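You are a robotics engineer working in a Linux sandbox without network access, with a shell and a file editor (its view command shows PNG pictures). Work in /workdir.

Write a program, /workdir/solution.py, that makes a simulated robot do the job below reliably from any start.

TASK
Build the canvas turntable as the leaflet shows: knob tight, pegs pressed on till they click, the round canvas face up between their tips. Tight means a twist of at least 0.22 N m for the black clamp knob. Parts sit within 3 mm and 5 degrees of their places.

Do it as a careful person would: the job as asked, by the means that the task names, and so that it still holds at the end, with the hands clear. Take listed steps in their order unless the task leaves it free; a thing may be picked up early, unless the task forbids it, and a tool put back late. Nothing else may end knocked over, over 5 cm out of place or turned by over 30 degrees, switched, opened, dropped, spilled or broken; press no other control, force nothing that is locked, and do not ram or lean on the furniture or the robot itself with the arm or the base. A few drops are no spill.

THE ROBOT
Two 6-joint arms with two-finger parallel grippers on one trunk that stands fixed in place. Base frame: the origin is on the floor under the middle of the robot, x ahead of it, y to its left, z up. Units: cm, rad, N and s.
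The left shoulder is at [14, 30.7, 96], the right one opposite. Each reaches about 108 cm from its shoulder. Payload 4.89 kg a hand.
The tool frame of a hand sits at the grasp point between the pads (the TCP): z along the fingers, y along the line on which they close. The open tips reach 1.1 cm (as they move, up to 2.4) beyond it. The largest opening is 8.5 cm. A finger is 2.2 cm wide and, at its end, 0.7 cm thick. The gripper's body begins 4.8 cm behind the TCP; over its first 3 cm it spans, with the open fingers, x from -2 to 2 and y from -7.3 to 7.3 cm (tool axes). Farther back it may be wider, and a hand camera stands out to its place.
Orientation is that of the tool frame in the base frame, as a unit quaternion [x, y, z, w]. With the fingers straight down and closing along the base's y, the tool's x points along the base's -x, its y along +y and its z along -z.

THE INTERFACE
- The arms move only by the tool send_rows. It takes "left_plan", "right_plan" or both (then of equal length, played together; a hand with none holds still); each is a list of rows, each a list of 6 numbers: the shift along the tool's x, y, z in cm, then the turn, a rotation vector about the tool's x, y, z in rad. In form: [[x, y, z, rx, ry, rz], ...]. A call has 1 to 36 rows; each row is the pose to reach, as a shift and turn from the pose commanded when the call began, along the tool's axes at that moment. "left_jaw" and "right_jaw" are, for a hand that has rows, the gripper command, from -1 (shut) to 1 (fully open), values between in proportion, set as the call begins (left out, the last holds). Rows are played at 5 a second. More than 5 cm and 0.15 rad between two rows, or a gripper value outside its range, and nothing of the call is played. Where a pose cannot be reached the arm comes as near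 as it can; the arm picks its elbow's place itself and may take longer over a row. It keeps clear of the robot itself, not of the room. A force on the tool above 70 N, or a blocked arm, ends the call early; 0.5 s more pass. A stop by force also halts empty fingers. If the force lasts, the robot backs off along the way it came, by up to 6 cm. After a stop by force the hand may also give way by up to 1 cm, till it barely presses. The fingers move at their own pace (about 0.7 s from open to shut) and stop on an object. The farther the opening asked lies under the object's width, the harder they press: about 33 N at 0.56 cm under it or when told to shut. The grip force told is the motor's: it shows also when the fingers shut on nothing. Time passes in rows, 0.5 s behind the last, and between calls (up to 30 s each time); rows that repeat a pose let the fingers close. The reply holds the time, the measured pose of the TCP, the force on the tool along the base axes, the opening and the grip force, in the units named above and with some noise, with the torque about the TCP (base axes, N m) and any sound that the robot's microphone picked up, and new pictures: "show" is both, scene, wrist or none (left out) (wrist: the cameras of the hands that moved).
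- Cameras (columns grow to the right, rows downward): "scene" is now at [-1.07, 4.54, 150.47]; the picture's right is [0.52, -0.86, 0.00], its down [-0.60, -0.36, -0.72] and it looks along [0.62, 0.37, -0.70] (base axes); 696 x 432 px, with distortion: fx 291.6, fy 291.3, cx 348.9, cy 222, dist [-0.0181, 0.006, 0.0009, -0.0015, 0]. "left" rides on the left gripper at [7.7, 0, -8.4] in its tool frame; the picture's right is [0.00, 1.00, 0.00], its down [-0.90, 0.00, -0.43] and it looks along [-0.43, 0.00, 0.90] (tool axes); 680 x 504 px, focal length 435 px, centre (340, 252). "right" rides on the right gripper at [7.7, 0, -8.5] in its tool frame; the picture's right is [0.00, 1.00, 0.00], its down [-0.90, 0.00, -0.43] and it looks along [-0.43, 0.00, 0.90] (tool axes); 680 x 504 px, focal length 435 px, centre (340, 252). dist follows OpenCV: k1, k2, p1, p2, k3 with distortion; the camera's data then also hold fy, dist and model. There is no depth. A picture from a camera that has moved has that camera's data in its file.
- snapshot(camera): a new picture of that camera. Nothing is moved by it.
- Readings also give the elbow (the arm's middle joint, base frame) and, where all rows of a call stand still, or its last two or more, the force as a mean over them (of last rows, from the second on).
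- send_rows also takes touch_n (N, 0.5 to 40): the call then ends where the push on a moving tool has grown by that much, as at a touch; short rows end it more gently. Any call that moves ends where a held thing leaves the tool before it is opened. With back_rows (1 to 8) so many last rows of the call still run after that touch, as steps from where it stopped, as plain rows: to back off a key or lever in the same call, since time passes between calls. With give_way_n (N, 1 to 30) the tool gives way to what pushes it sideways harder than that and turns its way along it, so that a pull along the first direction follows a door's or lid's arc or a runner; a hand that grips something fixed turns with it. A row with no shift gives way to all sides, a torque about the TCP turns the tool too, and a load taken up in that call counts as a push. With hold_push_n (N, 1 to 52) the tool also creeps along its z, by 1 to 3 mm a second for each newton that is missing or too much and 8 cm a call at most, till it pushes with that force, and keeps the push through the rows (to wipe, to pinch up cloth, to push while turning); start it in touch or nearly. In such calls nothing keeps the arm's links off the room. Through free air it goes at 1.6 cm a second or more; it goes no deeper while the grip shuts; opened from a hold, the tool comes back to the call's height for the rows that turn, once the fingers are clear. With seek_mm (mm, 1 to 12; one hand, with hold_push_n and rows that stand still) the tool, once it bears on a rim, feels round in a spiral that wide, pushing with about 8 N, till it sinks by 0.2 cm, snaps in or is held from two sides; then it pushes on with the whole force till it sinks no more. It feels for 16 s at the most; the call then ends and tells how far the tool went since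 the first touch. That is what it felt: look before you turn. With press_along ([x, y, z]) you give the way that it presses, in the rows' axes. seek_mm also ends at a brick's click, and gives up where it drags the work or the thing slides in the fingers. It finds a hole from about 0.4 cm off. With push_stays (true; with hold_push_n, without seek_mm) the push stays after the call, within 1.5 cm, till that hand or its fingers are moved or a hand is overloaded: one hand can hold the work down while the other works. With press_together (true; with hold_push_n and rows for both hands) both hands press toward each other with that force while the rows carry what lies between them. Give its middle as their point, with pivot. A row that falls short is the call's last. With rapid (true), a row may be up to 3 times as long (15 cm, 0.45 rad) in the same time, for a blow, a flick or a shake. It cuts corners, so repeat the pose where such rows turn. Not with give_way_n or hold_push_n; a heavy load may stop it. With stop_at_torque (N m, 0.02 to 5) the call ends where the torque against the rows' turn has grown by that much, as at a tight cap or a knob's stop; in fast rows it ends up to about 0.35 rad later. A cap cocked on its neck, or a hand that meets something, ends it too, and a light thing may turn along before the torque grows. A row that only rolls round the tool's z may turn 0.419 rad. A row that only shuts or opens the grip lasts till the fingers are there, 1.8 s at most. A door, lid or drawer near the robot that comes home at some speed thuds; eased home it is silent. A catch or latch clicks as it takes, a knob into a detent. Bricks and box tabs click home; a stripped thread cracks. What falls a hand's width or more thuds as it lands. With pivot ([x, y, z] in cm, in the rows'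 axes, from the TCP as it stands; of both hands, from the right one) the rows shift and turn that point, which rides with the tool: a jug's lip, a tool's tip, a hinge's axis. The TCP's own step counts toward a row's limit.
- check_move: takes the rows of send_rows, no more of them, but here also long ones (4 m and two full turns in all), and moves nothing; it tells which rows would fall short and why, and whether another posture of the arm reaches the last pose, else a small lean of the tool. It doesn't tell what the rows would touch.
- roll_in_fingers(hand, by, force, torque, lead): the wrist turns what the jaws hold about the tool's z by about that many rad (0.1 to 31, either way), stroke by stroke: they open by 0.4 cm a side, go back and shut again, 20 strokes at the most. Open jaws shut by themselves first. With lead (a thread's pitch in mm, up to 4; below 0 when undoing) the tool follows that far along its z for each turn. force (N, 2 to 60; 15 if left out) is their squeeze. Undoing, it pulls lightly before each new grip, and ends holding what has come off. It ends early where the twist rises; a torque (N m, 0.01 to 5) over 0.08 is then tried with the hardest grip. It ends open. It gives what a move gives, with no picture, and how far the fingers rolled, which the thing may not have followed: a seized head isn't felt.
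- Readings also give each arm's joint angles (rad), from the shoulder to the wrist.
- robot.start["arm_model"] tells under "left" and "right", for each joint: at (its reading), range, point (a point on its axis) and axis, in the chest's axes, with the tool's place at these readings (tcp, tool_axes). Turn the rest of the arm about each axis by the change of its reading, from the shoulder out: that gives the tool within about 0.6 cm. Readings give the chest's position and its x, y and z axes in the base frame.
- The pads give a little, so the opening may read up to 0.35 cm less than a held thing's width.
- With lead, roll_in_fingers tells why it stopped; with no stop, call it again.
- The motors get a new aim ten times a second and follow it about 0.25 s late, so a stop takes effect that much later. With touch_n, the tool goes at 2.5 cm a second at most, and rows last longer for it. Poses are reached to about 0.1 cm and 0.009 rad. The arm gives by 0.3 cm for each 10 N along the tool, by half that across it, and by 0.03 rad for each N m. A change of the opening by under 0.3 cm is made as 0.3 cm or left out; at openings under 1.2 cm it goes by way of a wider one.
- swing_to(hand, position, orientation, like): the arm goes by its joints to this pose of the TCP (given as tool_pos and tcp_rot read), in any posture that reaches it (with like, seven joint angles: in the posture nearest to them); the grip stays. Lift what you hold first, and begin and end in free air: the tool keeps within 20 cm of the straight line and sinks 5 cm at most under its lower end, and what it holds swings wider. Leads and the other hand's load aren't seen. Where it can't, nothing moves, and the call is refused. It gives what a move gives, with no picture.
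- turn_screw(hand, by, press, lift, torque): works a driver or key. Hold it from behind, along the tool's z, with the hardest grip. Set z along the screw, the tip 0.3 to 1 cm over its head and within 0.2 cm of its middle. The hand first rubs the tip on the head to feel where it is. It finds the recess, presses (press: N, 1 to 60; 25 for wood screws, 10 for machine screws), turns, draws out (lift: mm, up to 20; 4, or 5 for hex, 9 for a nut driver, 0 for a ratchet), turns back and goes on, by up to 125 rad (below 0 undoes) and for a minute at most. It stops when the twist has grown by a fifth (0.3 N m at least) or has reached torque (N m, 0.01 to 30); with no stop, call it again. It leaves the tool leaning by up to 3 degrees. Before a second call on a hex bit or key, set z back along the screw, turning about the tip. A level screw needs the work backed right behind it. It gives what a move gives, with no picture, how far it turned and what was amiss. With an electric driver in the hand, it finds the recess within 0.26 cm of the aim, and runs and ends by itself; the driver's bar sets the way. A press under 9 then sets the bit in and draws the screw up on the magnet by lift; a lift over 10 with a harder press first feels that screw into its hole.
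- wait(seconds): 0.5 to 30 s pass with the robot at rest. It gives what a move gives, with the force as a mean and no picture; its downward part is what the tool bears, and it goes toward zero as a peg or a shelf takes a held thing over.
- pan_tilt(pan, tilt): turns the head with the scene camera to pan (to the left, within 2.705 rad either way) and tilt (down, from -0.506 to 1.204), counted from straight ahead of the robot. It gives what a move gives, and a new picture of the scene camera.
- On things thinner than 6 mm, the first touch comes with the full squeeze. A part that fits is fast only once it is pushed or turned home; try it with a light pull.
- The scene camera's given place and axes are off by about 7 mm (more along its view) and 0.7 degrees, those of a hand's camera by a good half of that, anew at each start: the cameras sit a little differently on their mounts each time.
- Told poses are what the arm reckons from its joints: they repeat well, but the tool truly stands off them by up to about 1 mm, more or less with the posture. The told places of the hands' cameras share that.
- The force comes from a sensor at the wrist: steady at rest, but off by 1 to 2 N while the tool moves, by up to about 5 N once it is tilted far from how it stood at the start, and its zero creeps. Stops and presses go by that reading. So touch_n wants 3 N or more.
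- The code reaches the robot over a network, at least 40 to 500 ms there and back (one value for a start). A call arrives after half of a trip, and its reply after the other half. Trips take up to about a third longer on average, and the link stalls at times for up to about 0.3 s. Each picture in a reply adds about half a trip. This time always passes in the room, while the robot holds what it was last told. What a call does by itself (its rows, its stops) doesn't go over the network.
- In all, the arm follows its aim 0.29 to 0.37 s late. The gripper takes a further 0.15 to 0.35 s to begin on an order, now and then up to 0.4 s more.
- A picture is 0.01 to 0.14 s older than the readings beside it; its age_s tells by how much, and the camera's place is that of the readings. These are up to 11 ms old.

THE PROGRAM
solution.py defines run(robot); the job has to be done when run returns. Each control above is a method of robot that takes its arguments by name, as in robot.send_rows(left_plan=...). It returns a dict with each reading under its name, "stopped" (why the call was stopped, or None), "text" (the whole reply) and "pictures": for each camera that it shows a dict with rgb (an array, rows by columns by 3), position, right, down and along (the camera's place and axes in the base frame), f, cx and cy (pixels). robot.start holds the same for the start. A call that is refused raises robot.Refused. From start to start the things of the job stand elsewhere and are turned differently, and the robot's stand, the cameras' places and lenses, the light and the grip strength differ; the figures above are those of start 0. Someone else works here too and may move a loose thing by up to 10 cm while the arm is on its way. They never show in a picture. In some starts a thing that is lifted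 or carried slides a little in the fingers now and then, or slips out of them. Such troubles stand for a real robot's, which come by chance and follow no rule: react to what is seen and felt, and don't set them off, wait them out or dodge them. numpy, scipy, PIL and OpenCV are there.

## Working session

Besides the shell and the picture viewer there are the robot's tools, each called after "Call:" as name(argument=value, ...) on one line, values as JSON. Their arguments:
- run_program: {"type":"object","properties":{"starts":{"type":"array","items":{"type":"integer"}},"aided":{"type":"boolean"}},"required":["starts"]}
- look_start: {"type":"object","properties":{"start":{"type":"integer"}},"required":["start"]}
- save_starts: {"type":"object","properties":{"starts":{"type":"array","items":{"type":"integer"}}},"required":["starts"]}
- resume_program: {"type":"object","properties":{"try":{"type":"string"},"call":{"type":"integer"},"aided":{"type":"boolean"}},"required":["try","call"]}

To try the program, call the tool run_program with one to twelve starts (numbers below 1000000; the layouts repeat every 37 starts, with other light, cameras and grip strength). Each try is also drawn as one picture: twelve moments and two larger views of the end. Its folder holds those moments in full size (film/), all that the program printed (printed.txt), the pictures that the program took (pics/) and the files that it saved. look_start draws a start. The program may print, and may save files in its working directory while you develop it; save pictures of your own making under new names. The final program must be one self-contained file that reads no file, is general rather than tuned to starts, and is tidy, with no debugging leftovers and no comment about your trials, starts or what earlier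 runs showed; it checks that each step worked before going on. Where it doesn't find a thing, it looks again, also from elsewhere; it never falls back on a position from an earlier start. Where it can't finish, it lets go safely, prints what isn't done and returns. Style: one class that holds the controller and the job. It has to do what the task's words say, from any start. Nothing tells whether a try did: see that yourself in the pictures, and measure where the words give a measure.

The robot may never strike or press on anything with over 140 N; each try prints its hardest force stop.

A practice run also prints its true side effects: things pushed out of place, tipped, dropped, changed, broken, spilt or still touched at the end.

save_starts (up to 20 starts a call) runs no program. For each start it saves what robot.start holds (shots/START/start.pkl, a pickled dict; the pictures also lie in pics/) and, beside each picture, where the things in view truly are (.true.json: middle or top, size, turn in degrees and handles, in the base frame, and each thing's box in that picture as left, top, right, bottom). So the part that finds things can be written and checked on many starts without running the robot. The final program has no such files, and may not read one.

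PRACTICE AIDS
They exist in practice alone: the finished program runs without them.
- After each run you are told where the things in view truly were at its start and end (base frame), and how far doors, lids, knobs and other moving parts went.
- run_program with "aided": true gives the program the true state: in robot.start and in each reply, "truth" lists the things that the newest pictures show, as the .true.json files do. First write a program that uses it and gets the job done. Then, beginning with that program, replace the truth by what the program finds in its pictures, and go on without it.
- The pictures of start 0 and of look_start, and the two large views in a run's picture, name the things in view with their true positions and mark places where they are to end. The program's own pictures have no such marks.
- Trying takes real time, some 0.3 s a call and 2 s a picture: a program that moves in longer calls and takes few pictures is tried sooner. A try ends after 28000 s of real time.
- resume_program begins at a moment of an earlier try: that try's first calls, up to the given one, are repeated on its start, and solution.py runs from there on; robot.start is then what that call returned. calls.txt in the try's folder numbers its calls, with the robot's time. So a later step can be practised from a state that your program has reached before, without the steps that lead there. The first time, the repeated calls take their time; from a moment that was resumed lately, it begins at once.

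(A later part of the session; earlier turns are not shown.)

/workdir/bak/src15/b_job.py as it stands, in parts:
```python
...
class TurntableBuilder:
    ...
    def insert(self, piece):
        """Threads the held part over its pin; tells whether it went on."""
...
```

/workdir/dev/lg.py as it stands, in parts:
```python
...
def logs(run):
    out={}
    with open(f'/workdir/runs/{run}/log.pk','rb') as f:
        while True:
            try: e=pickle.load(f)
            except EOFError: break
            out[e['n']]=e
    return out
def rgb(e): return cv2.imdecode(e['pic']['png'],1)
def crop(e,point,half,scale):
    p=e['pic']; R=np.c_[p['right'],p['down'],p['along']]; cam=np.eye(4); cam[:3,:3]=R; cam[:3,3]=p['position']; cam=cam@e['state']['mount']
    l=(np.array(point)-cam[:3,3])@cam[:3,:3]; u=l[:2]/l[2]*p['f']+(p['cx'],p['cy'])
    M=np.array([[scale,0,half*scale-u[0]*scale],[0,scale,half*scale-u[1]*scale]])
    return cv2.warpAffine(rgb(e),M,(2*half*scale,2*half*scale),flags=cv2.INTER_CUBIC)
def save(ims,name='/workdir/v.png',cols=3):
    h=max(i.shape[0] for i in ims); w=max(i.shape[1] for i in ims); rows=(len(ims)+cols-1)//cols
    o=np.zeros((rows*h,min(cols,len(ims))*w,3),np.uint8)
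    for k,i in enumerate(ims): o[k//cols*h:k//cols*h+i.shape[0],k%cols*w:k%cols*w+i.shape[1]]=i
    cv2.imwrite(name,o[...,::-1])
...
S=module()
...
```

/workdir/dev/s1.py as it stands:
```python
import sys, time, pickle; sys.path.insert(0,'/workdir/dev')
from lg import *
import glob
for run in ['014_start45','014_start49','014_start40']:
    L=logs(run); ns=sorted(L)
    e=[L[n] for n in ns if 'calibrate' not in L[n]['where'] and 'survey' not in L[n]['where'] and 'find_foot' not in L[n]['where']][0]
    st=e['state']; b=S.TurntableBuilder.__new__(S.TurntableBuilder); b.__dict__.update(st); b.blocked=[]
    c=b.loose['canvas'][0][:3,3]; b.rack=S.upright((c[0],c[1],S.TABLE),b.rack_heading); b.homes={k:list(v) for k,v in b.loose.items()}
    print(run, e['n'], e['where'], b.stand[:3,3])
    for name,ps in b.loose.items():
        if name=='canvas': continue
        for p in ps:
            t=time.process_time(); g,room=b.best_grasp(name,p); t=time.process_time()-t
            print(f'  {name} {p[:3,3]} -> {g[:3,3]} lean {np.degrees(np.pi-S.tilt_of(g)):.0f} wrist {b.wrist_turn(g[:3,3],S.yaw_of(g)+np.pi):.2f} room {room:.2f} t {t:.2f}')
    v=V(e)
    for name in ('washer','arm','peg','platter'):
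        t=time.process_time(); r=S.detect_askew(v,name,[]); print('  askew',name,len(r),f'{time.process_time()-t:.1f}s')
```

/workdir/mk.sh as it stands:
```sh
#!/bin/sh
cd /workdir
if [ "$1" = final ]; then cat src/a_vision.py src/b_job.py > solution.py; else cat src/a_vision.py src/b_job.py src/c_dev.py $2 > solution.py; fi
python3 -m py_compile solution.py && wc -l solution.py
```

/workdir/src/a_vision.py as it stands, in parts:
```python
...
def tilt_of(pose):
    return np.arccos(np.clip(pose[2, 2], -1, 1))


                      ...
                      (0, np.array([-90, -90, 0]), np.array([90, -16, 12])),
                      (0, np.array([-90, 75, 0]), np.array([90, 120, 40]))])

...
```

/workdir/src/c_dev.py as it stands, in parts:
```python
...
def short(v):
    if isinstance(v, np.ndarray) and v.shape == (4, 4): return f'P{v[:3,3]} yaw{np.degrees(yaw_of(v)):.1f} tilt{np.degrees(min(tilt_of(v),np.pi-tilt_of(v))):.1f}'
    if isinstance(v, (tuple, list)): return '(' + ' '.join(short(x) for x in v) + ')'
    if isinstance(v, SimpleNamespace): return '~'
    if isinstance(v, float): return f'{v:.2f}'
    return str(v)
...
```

View /workdir/runs/014_start45/film.png

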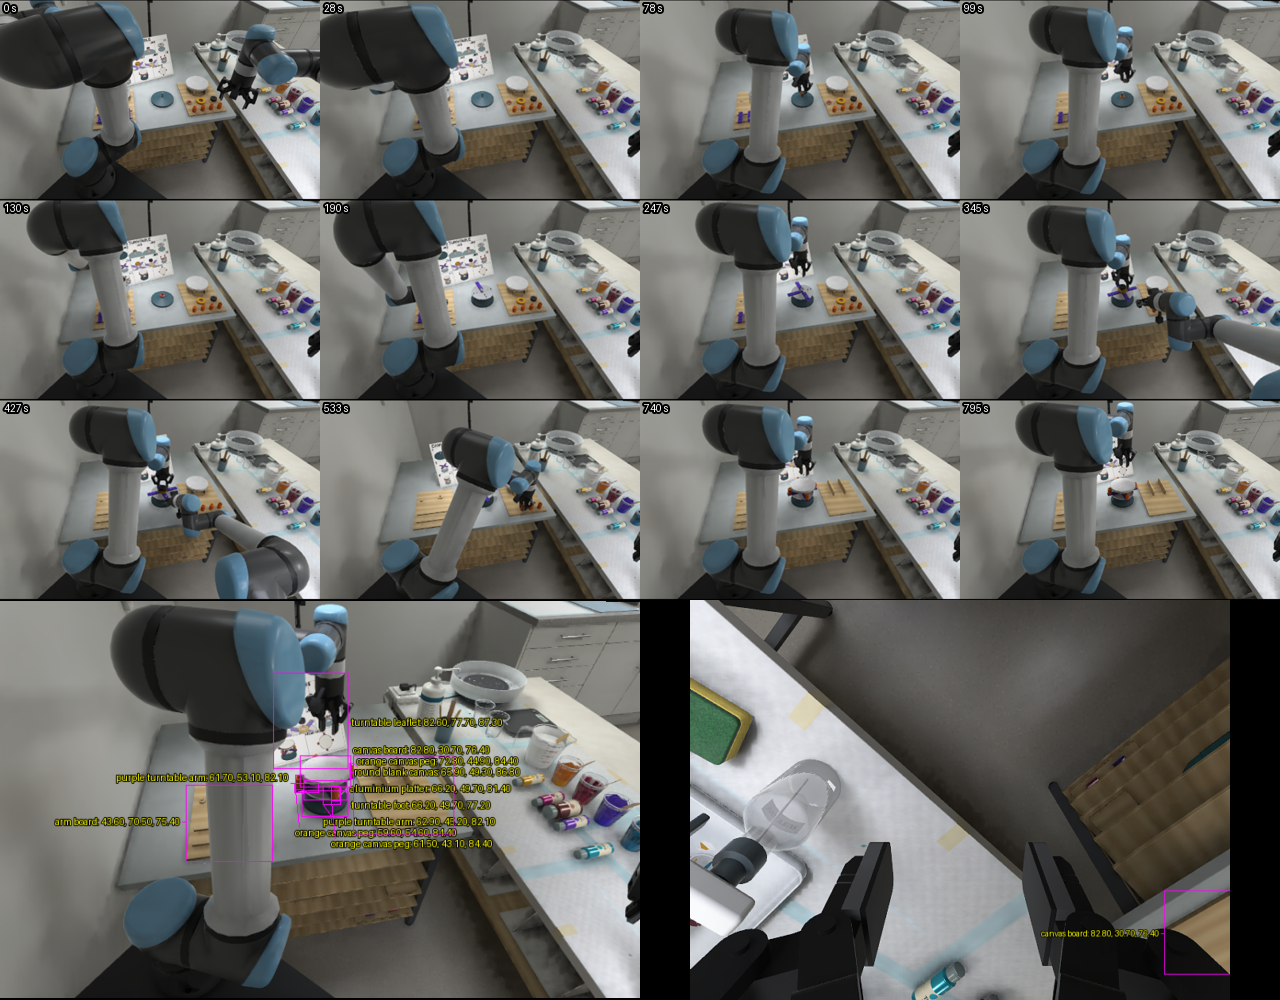

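```bash
cd /workdir; sed -i 's/(0, np.array(\[-90, 75, 0\]), np.array(\[90, 120, 40\]))/(0, np.array([-90, 90, 0]), np.array([90, 120, 60]))/' src/a_vision.py; python3 dev/s1.py | grep -E "washer|room -|room 0" ; ./mk.sh dev
```

```text
  washer [42.51 81.7  75.76] -> [42.51 81.7  77.97] lean 0 wrist 0.79 room 2.00 t 0.07
  askew washer 10 0.8s
  washer [43.49 80.45 75.76] -> [43.49 80.45 77.97] lean 0 wrist 0.79 room 2.00 t 0.06
  askew washer 10 0.8s
  washer [41.4  81.44 75.75] -> [41.4  81.44 77.96] lean 0 wrist 1.05 room 2.00 t 0.06
  askew washer 10 0.8s
1554 solution.py
```

Call:
run_program(starts=[41,45,49,51], aided=true)

```text
start 41: the program ran to its end; ended at 122 s after 63 calls; force stops 0; side effects: none; picture: runs/016_start41/film.png
truly, at the start (base frame, cm): turntable foot middle [59.8, 50.9, 77.2], turned -49.0 degrees; bronze thrust washer middle [42.6, 80.4, 75.9], turned -42.0 degrees; ball bearing middle [71.6, 32.9, 75.4], turned -41.0 degrees; aluminium platter middle [52.4, 73.0, 78.7], turned -22.0 degrees; purple turntable arm middle [32.8, 68.4, 76.6], turned 48.0 degrees; purple turntable arm middle [36.8, 64.8, 76.6], turned -132.0 degrees; purple turntable arm middle [40.8, 61.2, 76.6], turned -132.0 degrees; purple turntable arm middle [44.8, 57.6, 76.6], turned 48.0 degrees; yellow clamp ring middle [77.5, 27.8, 75.5], turned -41.0 degrees; round blank canvas middle [86.9, 36.8, 79.7], turned -41.0 degrees; black clamp knob middle [84.1, 22.1, 75.8], turned -41.0 degrees; orange canvas peg middle [67.4, 26.6, 77.2], turned -41.0 degrees; orange canvas peg middle [71.5, 23.1, 77.2], turned -41.0 degrees; orange canvas peg middle [75.6, 19.5, 77.2], turned -41.0 degrees; orange canvas peg middle [79.6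, 16.0, 77.2], turned -41.0 degrees; arm board middle [44.5, 69.3, 75.4], turned -42.0 degrees
truly, at the end (base frame, cm): turntable foot middle [59.8, 50.9, 77.2], turned -49.0 degrees; bronze thrust washer middle [40.4, 80.6, 76.7], turned -78.0 degrees; ball bearing middle [71.6, 32.9, 75.4], turned -41.0 degrees; aluminium platter middle [52.4, 73.0, 78.7], turned -22.0 degrees; purple turntable arm middle [32.8, 68.4, 76.6], turned 48.0 degrees; purple turntable arm middle [36.8, 64.8, 76.6], turned -132.0 degrees; purple turntable arm middle [40.8, 61.2, 76.6], turned -132.0 degrees; purple turntable arm middle [44.8, 57.6, 76.6], turned 48.0 degrees; yellow clamp ring middle [81.5, 30.0, 75.5], turned -42.0 degrees; round blank canvas middle [90.5, 41.0, 78.8], turned -40.0 degrees; black clamp knob middle [84.1, 22.1, 75.8], turned -41.0 degrees; orange canvas peg middle [67.4, 26.6, 77.2], turned -41.0 degrees; orange canvas peg middle [71.5, 23.1, 77.2], turned -41.0 degrees; orange canvas peg middle [75.6, 19.6, 77.2], turned -41.0 degrees; orange canvas peg middle [79.7, 16.0, 77.2], turned -41.0 degrees; canvas board middle [82.0, 31.2, 76.4], turned -41.0 degrees
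The washer slipped from the fingers.
washer FAILED@29 Stopped: the washer isn't to be found. Not done: washer, bearing, platter, arm, arm, arm, arm, ring, knob, peg, peg, peg, peg, canvas.

start 45: the program ran to its end; ended at 685 s after 326 calls; force stops 0; side effects: none; picture: runs/016_start45/film.png
truly, at the start (base frame, cm): turntable foot middle [66.2, 49.7, 77.2], turned -24.0 degrees; bronze thrust washer middle [42.4, 81.6, 75.9], turned -46.0 degrees; ball bearing middle [72.6, 33.3, 75.4], turned -46.0 degrees; aluminium platter middle [51.8, 73.6, 78.7], turned -26.0 degrees; purple turntable arm middle [31.9, 70.3, 76.6], turned 44.0 degrees; purple turntable arm middle [35.7, 66.4, 76.6], turned -136.0 degrees; purple turntable arm middle [39.4, 62.6, 76.6], turned -136.0 degrees; purple turntable arm middle [43.2, 58.7, 76.6], turned 44.0 degrees; yellow clamp ring middle [78.0, 27.8, 75.5], turned -46.0 degrees; round blank canvas middle [88.2, 36.0, 79.7], turned -46.0 degrees; black clamp knob middle [84.1, 21.5, 75.8], turned -46.0 degrees; orange canvas peg middle [67.8, 27.5, 77.2], turned -46.0 degrees; orange canvas peg middle [71.6, 23.6, 77.2], turned -46.0 degrees; orange canvas peg middle [75.4, 19.7, 77.2], turned -46.0 degrees; orange canvas peg middle [79.2, 15.9, 77.2], turned -46.0 degrees; arm board middle [43.6, 70.4, 75.4], turned -46.0 degrees
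truly, at the end (base frame, cm): turntable foot middle [66.3, 49.7, 77.2], turned -24.0 degrees; aluminium platter middle [66.2, 49.7, 81.4], turned -34.0 degrees; purple turntable arm middle [70.9, 46.6, 82.1], turned -35.0 degrees; purple turntable arm middle [61.5, 52.9, 82.1], turned 146.0 degrees; purple turntable arm middle [63.1, 45.0, 82.1], turned -122.0 degrees; round blank canvas middle [66.1, 49.8, 86.6], turned -61.0 degrees; orange canvas peg middle [70.8, 56.6, 84.4], turned -19.0 degrees; orange canvas peg middle [59.4, 54.4, 84.4], turned -11.0 degrees; orange canvas peg middle [61.8, 42.8, 84.4], turned -29.0 degrees; orange canvas peg middle [73.0, 45.1, 84.4], turned -26.0 degrees; canvas board middle [82.8, 30.7, 76.4], turned -46.0 degrees; turntable leaflet middle [82.6, 77.7, 87.3], turned -32.0 degrees; arm board middle [43.6, 70.4, 75.4], turned -45.0 degrees
truly, parts that move: berry bottle lid turns from 0 (shut) to 150 (open) degrees: 0 at the start, 0 to 0 on the way, 0 at the end
washer@39 bearing@58 platter@74 arm@90 arm@109 arm@125 arm@141 ring@157 knob@215 peg@236 peg@257 peg@279 peg@302 canvas@326 The turntable is built.

start 49: the program ran to its end; ended at 791 s after 354 calls; force stops 0; side effects: none; picture: runs/016_start49/film.png
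truly, at the start (base frame, cm): turntable foot middle [66.5, 47.8, 77.2], turned -56.0 degrees; bronze thrust washer middle [43.6, 80.6, 75.9], turned -45.0 degrees; ball bearing middle [71.0, 31.2, 75.4], turned -43.0 degrees; aluminium platter middle [53.0, 72.6, 78.7], turned -25.0 degrees; purple turntable arm middle [33.1, 69.2, 76.6], turned 45.0 degrees; purple turntable arm middle [36.9, 65.3, 76.6], turned -135.0 degrees; purple turntable arm middle [40.7, 61.5, 76.6], turned -135.0 degrees; purple turntable arm middle [44.5, 57.7, 76.6], turned 45.0 degrees; yellow clamp ring middle [76.6, 25.9, 75.5], turned -43.0 degrees; round blank canvas middle [86.4, 34.5, 79.7], turned -43.0 degrees; black clamp knob middle [83.0, 19.9, 75.8], turned -43.0 degrees; orange canvas peg middle [66.5, 25.1, 77.2], turned -43.0 degrees; orange canvas peg middle [70.4, 21.4, 77.2], turned -43.0 degrees; orange canvas peg middle [74.3, 17.7, 77.2], turned -43.0 degrees; orange canvas peg middle [78.3, 14.0, 77.2], turned -43.0 degrees; arm board middle [44.8, 69.4, 75.4], turned -45.0 degrees
truly, at the end (base frame, cm): turntable foot middle [66.5, 47.8, 77.2], turned -56.0 degrees; aluminium platter middle [66.5, 47.8, 81.4], turned -35.0 degrees; purple turntable arm middle [61.9, 51.1, 82.1], turned 144.0 degrees; purple turntable arm middle [63.2, 43.2, 82.1], turned -123.0 degrees; round blank canvas middle [66.3, 47.7, 86.6], turned -62.0 degrees; orange canvas peg middle [71.4, 54.6, 84.4], turned -15.0 degrees; orange canvas peg middle [59.8, 52.7, 84.4], turned -28.0 degrees; orange canvas peg middle [61.8, 41.0, 84.4], turned -26.0 degrees; orange canvas peg middle [73.2, 43.0, 84.4], turned -23.0 degrees; turntable leaflet middle [91.8, 65.6, 87.3], turned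 -48.0 degrees; canvas board middle [81.3, 29.1, 76.4], turned -43.0 degrees; arm board middle [44.8, 69.4, 75.4], turned -45.0 degrees
washer@38 bearing@54 platter@84 arm@100 arm@116 arm@132 arm@148 ring@164 knob@223 peg@246 peg@267 peg@288 peg@310 canvas FAILED@336 Stopped: the turntable isn't to be seen at rest. Not done: canvas.

start 51: the program ran to its end; ended at 982 s after 415 calls; force stops 0; side effects: none; picture: runs/016_start51/film.png
truly, at the start (base frame, cm): turntable foot middle [61.7, 45.5, 77.2], turned -40.0 degrees; bronze thrust washer middle [43.5, 80.3, 75.9], turned -47.0 degrees; ball bearing middle [73.5, 34.6, 75.4], turned -49.0 degrees; aluminium platter middle [52.7, 72.1, 78.7], turned -27.0 degrees; purple turntable arm middle [32.7, 69.2, 76.6], turned 43.0 degrees; purple turntable arm middle [36.4, 65.3, 76.6], turned -137.0 degrees; purple turntable arm middle [40.1, 61.3, 76.6], turned -137.0 degrees; purple turntable arm middle [43.8, 57.4, 76.6], turned 43.0 degrees; yellow clamp ring middle [78.6, 28.7, 75.5], turned -49.0 degrees; round blank canvas middle [89.3, 36.2, 79.7], turned -49.0 degrees; black clamp knob middle [84.3, 22.0, 75.8], turned -49.0 degrees; orange canvas peg middle [68.4, 29.0, 77.2], turned -49.0 degrees; orange canvas peg middle [71.9, 24.9, 77.2], turned -49.0 degrees; orange canvas peg middle [75.4, 20.8, 77.2], turned -49.0 degrees; orange canvas peg middle [78.9, 16.7, 77.2], turned -49.0 degrees; arm board middle [44.4, 69.1, 75.4], turned -47.0 degrees
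truly, at the end (base frame, cm): turntable foot middle [61.7, 45.5, 77.2], turned -40.0 degrees; aluminium platter middle [61.7, 45.5, 81.4], turned -43.0 degrees; purple turntable arm middle [57.5, 49.3, 82.1], turned 137.0 degrees; purple turntable arm middle [57.8, 41.3, 82.1], turned -131.0 degrees; round blank canvas middle [61.7, 45.2, 86.6], turned -68.0 degrees; orange canvas peg middle [67.3, 51.5, 84.4], turned -33.0 degrees; orange canvas peg middle [55.6, 51.1, 84.4], turned -30.0 degrees; orange canvas peg middle [56.1, 39.3, 84.4], turned -43.0 degrees; orange canvas peg middle [67.7, 39.8, 84.4], turned -39.0 degrees; canvas board middle [83.6, 31.3, 76.4], turned -49.0 degrees; turntable leaflet middle [89.1, 68.6, 87.3], turned -46.0 degrees; arm board middle [44.4, 69.1, 75.4], turned -47.0 degrees
truly, parts that move: berry bottle lid turns from 0 (shut) to 150 (open) degrees: 0 at the start, 0 to 0 on the way, 0 at the end; violet bottle lid turns from 0 (shut) to 150 (open) degrees: 0 at the start, 0 to 0 on the way, 0 at the end
washer@36 bearing@56 platter@72 arm@88 arm@104 arm@120 arm@136 ring@152 knob@210 peg@231 peg@251 A peg was pressed hard, but no click was heard.
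peg FAILED@276 peg FAILED@291 peg@313 peg@335 canvas FAILED@361 canvas FAILED@397 Stopped: the turntable isn't to be seen at rest. Not done: canvas.
```

```bash
cd /workdir; cut -c1-260 runs/016_start41/trace.txt | sed -n '20,200p'
```

```text
    calibrate () -> None sup [0.64 0.89 0.89 0.65] [-0.53  0.61 -0.53] [-0.    0.15  0.02]
    survey () -> None sup [0.29 0.09 0.09 0.07] {'washer': [[42.8, 80.6, 75.7]], 'bearing': [[71.9, 33.0, 74.9]], 'platter': [[52.6, 73.2, 75.6]], 'arm': [[37.6, 65.7, 75.7], [41.6, 62.1, 75.7], [44.4, 57.1, 75.6], [32.3, 67.9, 75.6]], 'ring': [[77.8, 27.9, 74
    best_grasp (washer P[42.79 80.61 75.71] yaw0.0 tilt0.0) -> (P[42.79 80.61 77.93] yaw-59.2 tilt0.0 2.00) sup [] 
#20 t46.1 travel<find<grasp n23 {'left_jaw': 0.18} l[39.44, 79.05, 89.83] F[0.3, -0.2, 0.5] Mz0.0 w5.04 j7 0.34
#21 t48.2 travel<find<grasp n7 {'left_jaw': 0.18} l[41.7, 82.5, 88.3] F[-0.1, -0.3, 0.5] Mz0.01 w5.04 j7 1.007
#22 LOOK find<grasp<add
    find (washer) -> P[42.72 80.5  75.7 ] yaw0.0 tilt0.0 sup [0.9  0.56 0.39 0.85] ([42.6, 80.4, 75.9], -42.0, 0)
    best_grasp (washer P[42.72 80.5  75.7 ] yaw0.0 tilt0.0) -> (P[42.72 80.5  77.91] yaw-59.2 tilt0.0 2.00) sup [] 
#23 t50.4 travel<grasp<add n5  l[42.4, 80.54, 81.38] F[-0.1, -0.4, 0.6] Mz0.01 w5.04 j7 1.047
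#24 LOOK grasp<add<attempt
#25 t53.0 move<grasp<add n9 {'touch_n': 5} l[42.4, 80.52, 77.97] F[0.0, -0.2, 0.3] Mz0.01 w5.04 j7 1.047
#26 t54.5 set_opening<grasp<add n1 {'left_jaw': -1.0} l[42.4, 80.52, 77.98] F[0.3, 0.0, 0.8] Mz0.01 w3.46 j7 1.047
    grasp (washer) -> True sup [0.56 0.39 0.85 0.8 ] 
#27 t56.4 move<add<attempt n6  l[42.4, 80.5, 81.96] F[0.3, -0.2, -0.5] Mz-0.01 w3.46 j7 1.047
#28 LOOK add<attempt
    measure_grip (~) -> True sup [0.72 0.79] grip [-0.01  0.08  2.28] tilt [-0.5 -0.1] at [42.62 80.47 79.67] true ([42.5, 80.4, 79.9], -43.0, 0)
#29 t58.1 travel<look_at_turntable<thread n20  l[45.19, 76.21, 87.17] F[0.1, 0.2, 0.4] Mz0.0 w0.0 j7 0.838 stopped in row 5 (left hand): the held thing left the tool; the commanded pose is now the measured one
===== washer FAILED@29
#30 t60.8 travel<overlook<find n10 {'left_jaw': 1.0} l[45.54, 76.93, 110.29] F[0.7, -0.9, -0.2] Mz-0.03 w8.5 j7 0.049
#31 LOOK overlook<find<grasp
#32 t63.2 travel<overlook<find n5 {'left_jaw': 1.0} l[36.28, 83.1, 110.22] F[0.8, -1.0, 0.4] Mz-0.02 w8.5 j7 -0.033
#33 LOOK overlook<find<grasp
#34 t66.2 travel<overlook<find n8 {'left_jaw': 1.0} l[50.49, 66.99, 110.27] F[0.4, -0.6, 0.5] Mz-0.02 w8.5 j7 0.127
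#35 LOOK overlook<find<grasp
#36 t70.3 travel<overlook<find n13 {'left_jaw': 1.0} l[72.79, 33.38, 110.13] F[0.6, -1.0, 0.3] Mz-0.02 w8.5 j7 0.326
#37 LOOK overlook<find<grasp
#38 t74.6 travel<overlook<find n14 {'left_jaw': 1.0} l[42.65, 68.62, 110.41] F[0.7, -1.0, 0.2] Mz-0.03 w8.5 j7 0.073
#39 LOOK overlook<find<grasp
#40 t77.8 travel<overlook<find n9 {'left_jaw': 1.0} l[60.04, 51.57, 110.17] F[0.5, -0.7, 0.5] Mz-0.02 w8.5 j7 0.26
#41 LOOK overlook<find<grasp
#42 t81.0 travel<overlook<find n6 {'left_jaw': 1.0} l[49.27, 42.5, 110.26] F[1.1, -0.5, 0.3] Mz-0.02 w8.5 j7 0.337
#43 LOOK overlook<find<grasp
#44 t85.4 travel<overlook<find n12 {'left_jaw': 1.0} l[74.58, 16.05, 110.16] F[0.4, -1.0, 0.7] Mz-0.03 w8.5 j7 0.365
#45 LOOK overlook<find<grasp
#46 t91.0 travel<overlook<find n21 {'left_jaw': 1.0} l[27.09, 71.34, 110.11] F[0.4, -0.9, -0.2] Mz-0.01 w8.5 j7 -0.101
#47 LOOK overlook<find<grasp
#48 t95.1 travel<find<grasp n10 {'left_jaw': 0.18} l[41.59, 83.22, 87.28] F[-0.4, 0.0, 0.1] Mz0.01 w5.04 j7 -0.005
#49 LOOK find<grasp<add
#50 t97.7 travel<overlook<find n8 {'left_jaw': 1.0} l[41.01, 81.98, 110.19] F[0.3, -0.5, -0.3] Mz-0.02 w8.5 j7 0.0
#51 LOOK overlook<find<grasp
#52 t100.7 travel<overlook<find n8 {'left_jaw': 1.0} l[56.83, 67.55, 110.28] F[-0.1, -0.9, 0.1] Mz-0.01 w8.5 j7 0.155
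#53 LOOK overlook<find<grasp
#54 t104.4 travel<overlook<find n9 {'left_jaw': 1.0} l[72.35, 46.2, 110.22] F[0.3, -0.4, 0.3] Mz-0.01 w8.5 j7 0.272
#55 LOOK overlook<find<grasp
#56 t108.5 travel<shift_canvas<find n11 {'left_jaw': -1.0} l[80.49, 29.56, 83.7] F[-0.2, 0.4, 0.2] Mz0.01 w0.0 j7 0.852
#57 t110.4 move<shift_canvas<find n6 {'touch_n': 5} l[80.62, 29.39, 81.84] F[-0.1, 0.2, 0.3] Mz0.01 w0.0 j7 0.841
#58 t114.9 move<shift_canvas<find n19 {'touch_n': 10} l[84.88, 34.33, 81.71] F[-0.3, 0.1, 0.2] Mz0.0 w0.0 j7 0.791
#59 t117.0 move<shift_canvas<find n7  l[80.68, 29.38, 81.85] F[0.0, 0.1, 0.2] Mz0.0 w0.0 j7 0.85
    shift_canvas () -> True sup [] 
#60 t119.7 travel<overlook<find n10 {'left_jaw': 1.0} l[81.54, 29.74, 110.24] F[0.4, -0.7, 0.1] Mz-0.01 w8.5 j7 0.307
#61 LOOK overlook<find<grasp
    shift_canvas () -> False sup [] 
#62 t121.3 set_opening<let_go n1 {'left_jaw': 1.0} l[81.55, 29.74, 110.23] F[0.4, -0.7, 0.3] Mz-0.01 w8.5 j7 0.307
#63 t122.3 move<let_go n4  l[81.82, 29.88, 112.38] F[0.8, -0.7, -0.1] Mz-0.02 w8.5 j7 0.305 left hand out of reach, approached as far as the arm can: row 1 (row 1: joint 3 at its end (1 is at the should
```

```bash
cd /workdir; cat > /tmp/a.py <<'EOF'
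import sys; sys.path.insert(0,'/workdir/dev')
from lg import *
L=logs('016_start41')
ims=[]
for n in (31,33,49,51):
    e=L[n]; t=[x for x in e['truth'] if 'washer' in x['name']]; print(n,[(x['centre'],x['yaw'],x['tilt']) for x in t], [S.short(p) if 0 else (p[:3,3],round(S.tilt_of(p),2)) for p in e['state']['loose']['washer']])
    ims.append(crop(e,(40.4,80.6,76.7),50,4))
ims.append(rgb(L[49])); ims.append(rgb(L[61]))
save(ims[:4],cols=4); save(ims[4:],'/workdir/v2.png',cols=2)
EOF
python3 /tmp/a.py
```

```text
31 [([40.4, 80.6, 76.7], -78.0, 90)] []
33 [([40.4, 80.6, 76.7], -78.0, 90)] []
49 [([40.4, 80.6, 76.7], -78.0, 90)] [(array([40.64, 81.26, 74.72]), np.float64(0.68))]
51 [([40.4, 80.6, 76.7], -78.0, 90)] []
```

View /workdir/v.png

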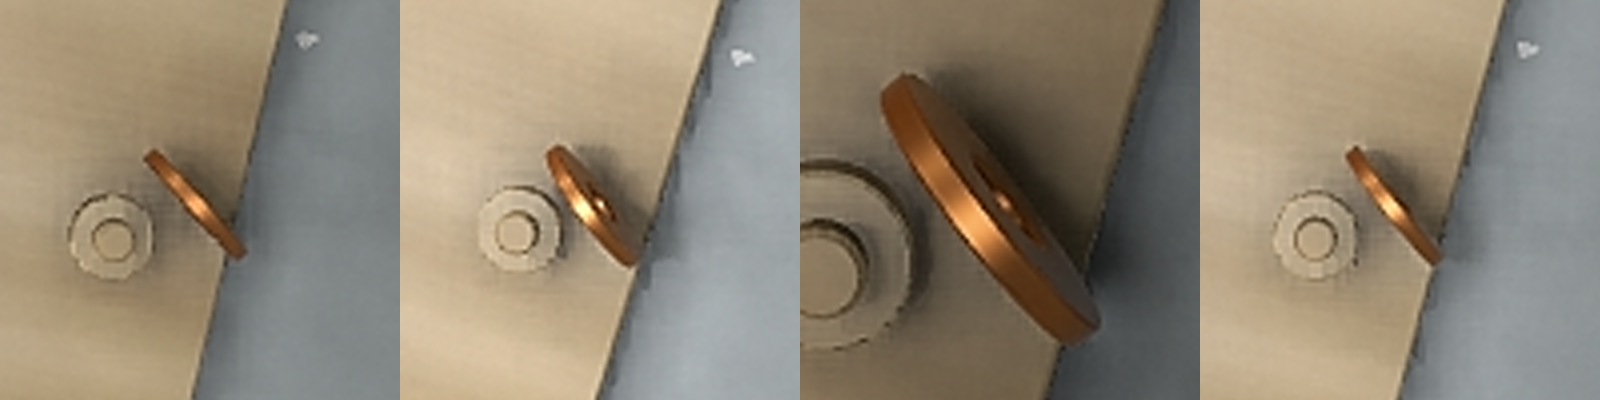

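View /workdir/v2.png

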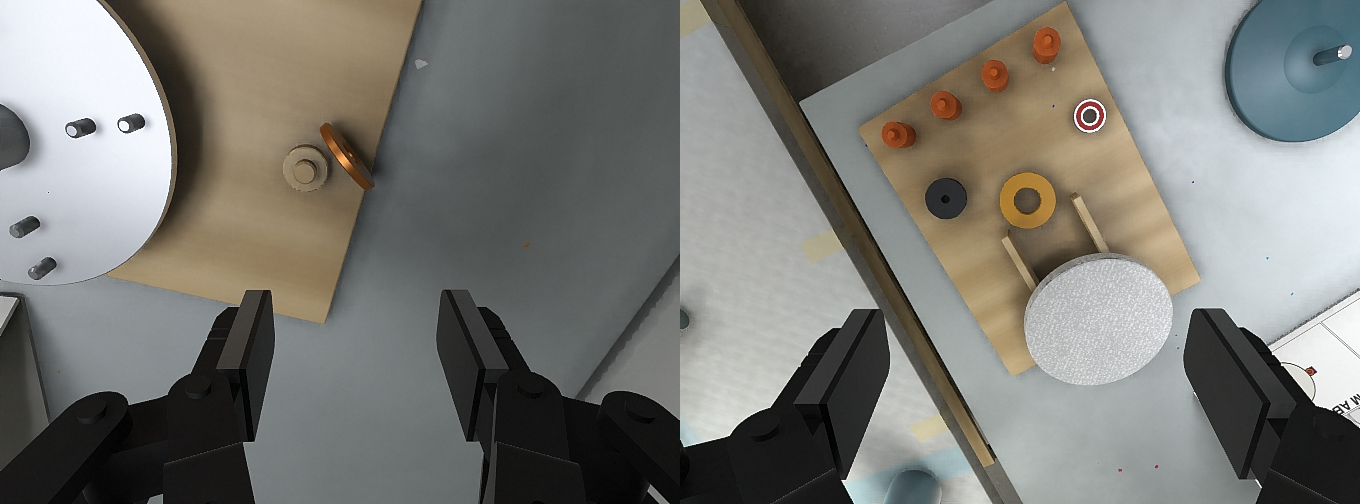

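```bash
cd /workdir; grep -n "=====" runs/016_start49/trace.txt | tail -3; awk '/===== peg@310/{f=1} f' runs/016_start49/trace.txt | cut -c1-250
```

```text
446:===== peg@288
481:===== peg@310
518:===== canvas FAILED@336
===== peg@310
#311 t677.6 travel<find<pick_canvas n7 {'left_jaw': 1.0} l[87.55, 34.51, 99.43] F[0.6, 0.5, 1.1] Mz0.0 w8.53 j7 -0.002
#312 LOOK find<pick_canvas<add_canvas
    find (canvas) -> P[86.31 34.42 78.9 ] yaw0.0 tilt0.0 sup [0.21 0.16 0.18 0.66] ([86.4, 34.5, 79.7], -43.0, 0)
#313 t681.0 travel<pick_canvas<add_canvas n9 {'left_jaw': -0.15} l[62.05, 30.57, 103.92] F[0.9, 0.3, 1.0] Mz0.01 w3.63 j7 0.003
#314 t686.7 swing<pick_canvas<add_canvas n0 {'hand': 'left'} l[77.18, 27.0, 99.01] F[-1.1, 0.3, 0.9] Mz-0.12 w3.63 j7 -1.108
#315 t689.0 move<pick_canvas<add_canvas n7  l[77.17, 26.94, 82.91] F[-1.0, 0.3, 1.0] Mz-0.11 w3.63 j7 -1.108
#316 t691.4 move<pick_canvas<add_canvas n7 {'touch_n': 6} l[77.16, 26.99, 79.9] F[-1.4, 0.6, 0.8] Mz-0.19 w3.63 j7 -1.117
#317 LOOK pick_canvas<add_canvas<attempt
#318 t695.4 move<pick_canvas<add_canvas n13 {'touch_n': 6} l[81.11, 30.39, 80.16] F[-1.2, 0.1, 0.7] Mz-0.14 w3.63 j7 -1.166
#319 t696.9 set_opening<pick_canvas<add_canvas n1 {'left_jaw': -1.0} l[81.11, 30.4, 80.21] F[-1.1, 0.5, 3.4] Mz-0.14 w2.35 j7 -1.178
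#320 t699.8 move<pick_canvas<add_canvas n10  l[80.76, 30.18, 83.18] F[-1.8, 0.0, -0.5] Mz-0.17 w1.55 j7 -1.553
    pick_canvas () -> True sup [0.16 0.18 0.66 0.76] 
#321 t702.8 move<lay_canvas<add_canvas n11  l[80.75, 30.1, 96.0] F[-1.5, 0.0, -0.5] Mz-0.15 w1.55 j7 -1.553
#322 t706.3 move<lay_canvas<add_canvas n13  l[59.9, 45.76, 94.55] F[-1.7, 0.2, 0.3] Mz-0.1 w1.55 j7 -1.573
#323 LOOK lay_canvas<add_canvas<attempt
    measure_grip (~) -> True sup [0.53 0.58] grip [0.51 0.63 7.03] tilt [0.5 0.1] at [66.37 47.8  93.66] true ([66.6, 47.9, 94.5], -63.0, 1)
#324 t708.6 move<lay_canvas<add_canvas n4  l[59.83, 45.6, 90.05] F[-1.9, 0.1, 0.2] Mz-0.1 w1.55 j7 -1.564
#325 LOOK lay_canvas<add_canvas<attempt
    measure_grip (~) -> True sup [0.57 0.56] grip [0.51 0.64 7.15] tilt [0.4 0.1] at [66.45 47.73 89.18] true ([66.5, 47.8, 90.0], -63.0, 1)
#326 t710.7 move<lay_canvas<add_canvas n3  l[59.73, 45.4, 88.38] F[-1.9, -0.4, 0.2] Mz-0.04 w1.55 j7 -1.564
#327 LOOK lay_canvas<add_canvas<attempt
    measure_grip (~) -> True sup [0.55 0.56] grip [0.51 0.63 7.03] tilt [0.6 0.1] at [66.13 47.6  87.49] true ([66.3, 47.7, 88.3], -62.0, 1)
#328 t712.7 move<lay_canvas<add_canvas n3  l[59.84, 45.53, 88.05] F[-1.9, -0.1, 0.0] Mz-0.06 w1.55 j7 -1.564
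#329 t716.0 lay_canvas<add_canvas<attempt n17 {'touch_n': 3} l[59.71, 45.41, 86.69] F[-1.0, 0.5, -0.2] Mz0.0 w1.55 j7 -1.567 stopped in row 12 (left hand): the force on the tool changed by as much as was asked; the commanded pose now l
#330 t717.4 set_opening<release<lay_canvas n1 {'left_jaw': -0.32} l[59.58, 45.36, 86.74] F[-1.2, 0.0, 0.7] Mz-0.05 w2.88 j7 -1.564
#331 t720.9 fingers_down_again<lay_canvas<add_canvas n13  l[55.38, 43.55, 99.04] F[-1.4, 0.7, 1.2] Mz-0.16 w2.88 j7 -1.501
#332 t725.7 swing<fingers_down_again<lay_canvas n0 {'hand': 'left'} l[66.32, 47.65, 102.99] F[0.3, 0.6, 0.8] Mz0.01 w2.88 j7 -0.005
#333 t727.4 travel<seated<add_canvas n4  l[68.88, 48.14, 99.26] F[0.4, 0.3, 1.0] Mz0.01 w2.88 j7 -0.131
#334 LOOK seated<add_canvas<attempt
    follow (~) -> False sup [0.43] P[66.28 47.68 74.  ] yaw10.3 tilt0.0 true [([66.5, 47.8, 77.2], -56.0, 0)] [([66.5, 47.8, 81.4], -35.0, 0)]
    follow (~) -> False sup [0.45 0.3  0.15 0.17] P[66.28 47.68 74.  ] yaw10.3 tilt0.0 true [([66.5, 47.8, 77.2], -56.0, 0)] [([66.5, 47.8, 81.4], -35.0, 0)]
#335 t737.1 travel<seated<add_canvas n7  l[68.25, 49.56, 103.41] F[0.1, 0.3, 1.1] Mz0.01 w2.88 j7 0.442
#336 LOOK seated<add_canvas<attempt
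    follow (~) -> False sup [0.53] P[66.28 47.68 74.  ] yaw10.3 tilt0.0 true [([66.5, 47.8, 77.2], -56.0, 0)] [([66.5, 47.8, 81.4], -35.0, 0)]
    follow (~) -> False sup [0.53 0.11 0.25 0.24] P[66.28 47.68 74.  ] yaw10.3 tilt0.0 true [([66.5, 47.8, 77.2], -56.0, 0)] [([66.5, 47.8, 81.4], -35.0, 0)]
    seated ((canvas 11.70 0.00 0.00)) -> False sup [0.53 0.11 0.25 0.24] [([66.3, 47.7, 86.6], -62.0, 0)]
===== canvas FAILED@336
#337 t746.1 travel<overlook<find n5 {'left_jaw': 1.0} l[67.09, 48.15, 110.25] F[0.8, 0.4, 0.6] Mz-0.01 w8.48 j7 0.279
#338 LOOK overlook<find<pick_canvas
#339 t750.0 travel<find<pick_canvas n6 {'left_jaw': 1.0} l[67.57, 47.88, 106.22] F[1.1, 0.8, 1.1] Mz0.01 w8.48 j7 -0.003
#340 LOOK find<pick_canvas<add_canvas
    find (canvas) -> P[66.08 47.59 85.61] yaw-0.3 tilt23.5 sup [0.65 0.67 0.64 0.65] ([66.3, 47.7, 86.6], -62.0, 0)
#341 t753.6 travel<look_at_turntable<pick_canvas n5  l[68.95, 48.11, 94.78] F[0.8, 0.6, 0.9] Mz0.02 w8.48 j7 -0.126
#342 LOOK look_at_turntable<pick_canvas<add_canvas
    follow (~) -> False sup [0.47] P[66.28 47.68 74.  ] yaw10.3 tilt0.0 true [([66.5, 47.8, 77.2], -56.0, 0)] [([66.5, 47.8, 81.4], -35.0, 0)]
    follow (~) -> False sup [0.47 0.14 0.14] P[66.28 47.68 74.  ] yaw10.3 tilt0.0 true [([66.5, 47.8, 77.2], -56.0, 0)] [([66.5, 47.8, 81.4], -35.0, 0)]
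#343 t760.8 travel<look_at_turntable<pick_canvas n3  l[69.05, 48.08, 94.82] F[0.6, 0.7, 0.9] Mz0.01 w8.48 j7 -0.136
#344 LOOK look_at_turntable<pick_canvas<add_canvas
    follow (~) -> False sup [0.46] P[66.28 47.68 74.  ] yaw10.3 tilt0.0 true [([66.5, 47.8, 77.2], -56.0, 0)] [([66.5, 47.8, 81.4], -35.0, 0)]
    follow (~) -> False sup [0.45 0.09 0.11] P[66.28 47.68 74.  ] yaw10.3 tilt0.0 true [([66.5, 47.8, 77.2], -56.0, 0)] [([66.5, 47.8, 81.4], -35.0, 0)]
#345 t768.8 travel<look_at_turntable<pick_canvas n7  l[65.02, 47.8, 112.83] F[0.7, 0.3, 1.5] Mz0.0 w8.48 j7 -0.443
#346 LOOK look_at_turntable<pick_canvas<add_canvas
    follow (~) -> True sup [0.67] P[66.42 47.74 74.  ] yaw9.5 tilt0.0 true [([66.5, 47.8, 77.2], -56.0, 0)] [([66.5, 47.8, 81.4], -35.0, 0)]
#347 t771.6 travel<look_at_turntable<pick_canvas n7  l[69.13, 48.11, 94.75] F[0.7, 0.2, 1.4] Mz0.01 w8.48 j7 -0.131
#348 LOOK look_at_turntable<pick_canvas<add_canvas
    follow (~) -> False sup [0.45] P[66.42 47.74 74.  ] yaw9.5 tilt0.0 true [([66.5, 47.8, 77.2], -56.0, 0)] [([66.5, 47.8, 81.4], -35.0, 0)]
    follow (~) -> False sup [0.45 0.13 0.12] P[66.42 47.74 74.  ] yaw9.5 tilt0.0 true [([66.5, 47.8, 77.2], -56.0, 0)] [([66.5, 47.8, 81.4], -35.0, 0)]
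#349 t779.5 travel<look_at_turntable<pick_canvas n7  l[65.29, 47.19, 112.82] F[0.8, 0.2, 0.9] Mz0.01 w8.48 j7 0.162
#350 LOOK look_at_turntable<pick_canvas<add_canvas
    follow (~) -> True sup [0.67] P[66.44 47.69 74.  ] yaw9.7 tilt0.0 true [([66.5, 47.8, 77.2], -56.0, 0)] [([66.5, 47.8, 81.4], -35.0, 0)]
#351 t782.3 travel<look_at_turntable<pick_canvas n7  l[69.15, 48.19, 94.84] F[0.4, 0.2, 1.1] Mz0.01 w8.48 j7 -0.126
#352 LOOK look_at_turntable<pick_canvas<add_canvas
    follow (~) -> False sup [0.43] P[66.44 47.69 74.  ] yaw9.7 tilt0.0 true [([66.5, 47.8, 77.2], -56.0, 0)] [([66.5, 47.8, 81.4], -35.0, 0)]
    follow (~) -> False sup [0.43 0.12 0.16] P[66.44 47.69 74.  ] yaw9.7 tilt0.0 true [([66.5, 47.8, 77.2], -56.0, 0)] [([66.5, 47.8, 81.4], -35.0, 0)]
#353 t789.0 set_opening<let_go n1 {'left_jaw': 1.0} l[69.14, 48.19, 94.85] F[0.4, 0.4, 1.3] Mz0.02 w8.48 j7 -0.126
#354 t790.7 move<let_go n4  l[69.11, 48.18, 100.81] F[0.5, 0.1, 1.2] Mz-0.01 w8.48 j7 -0.124
```

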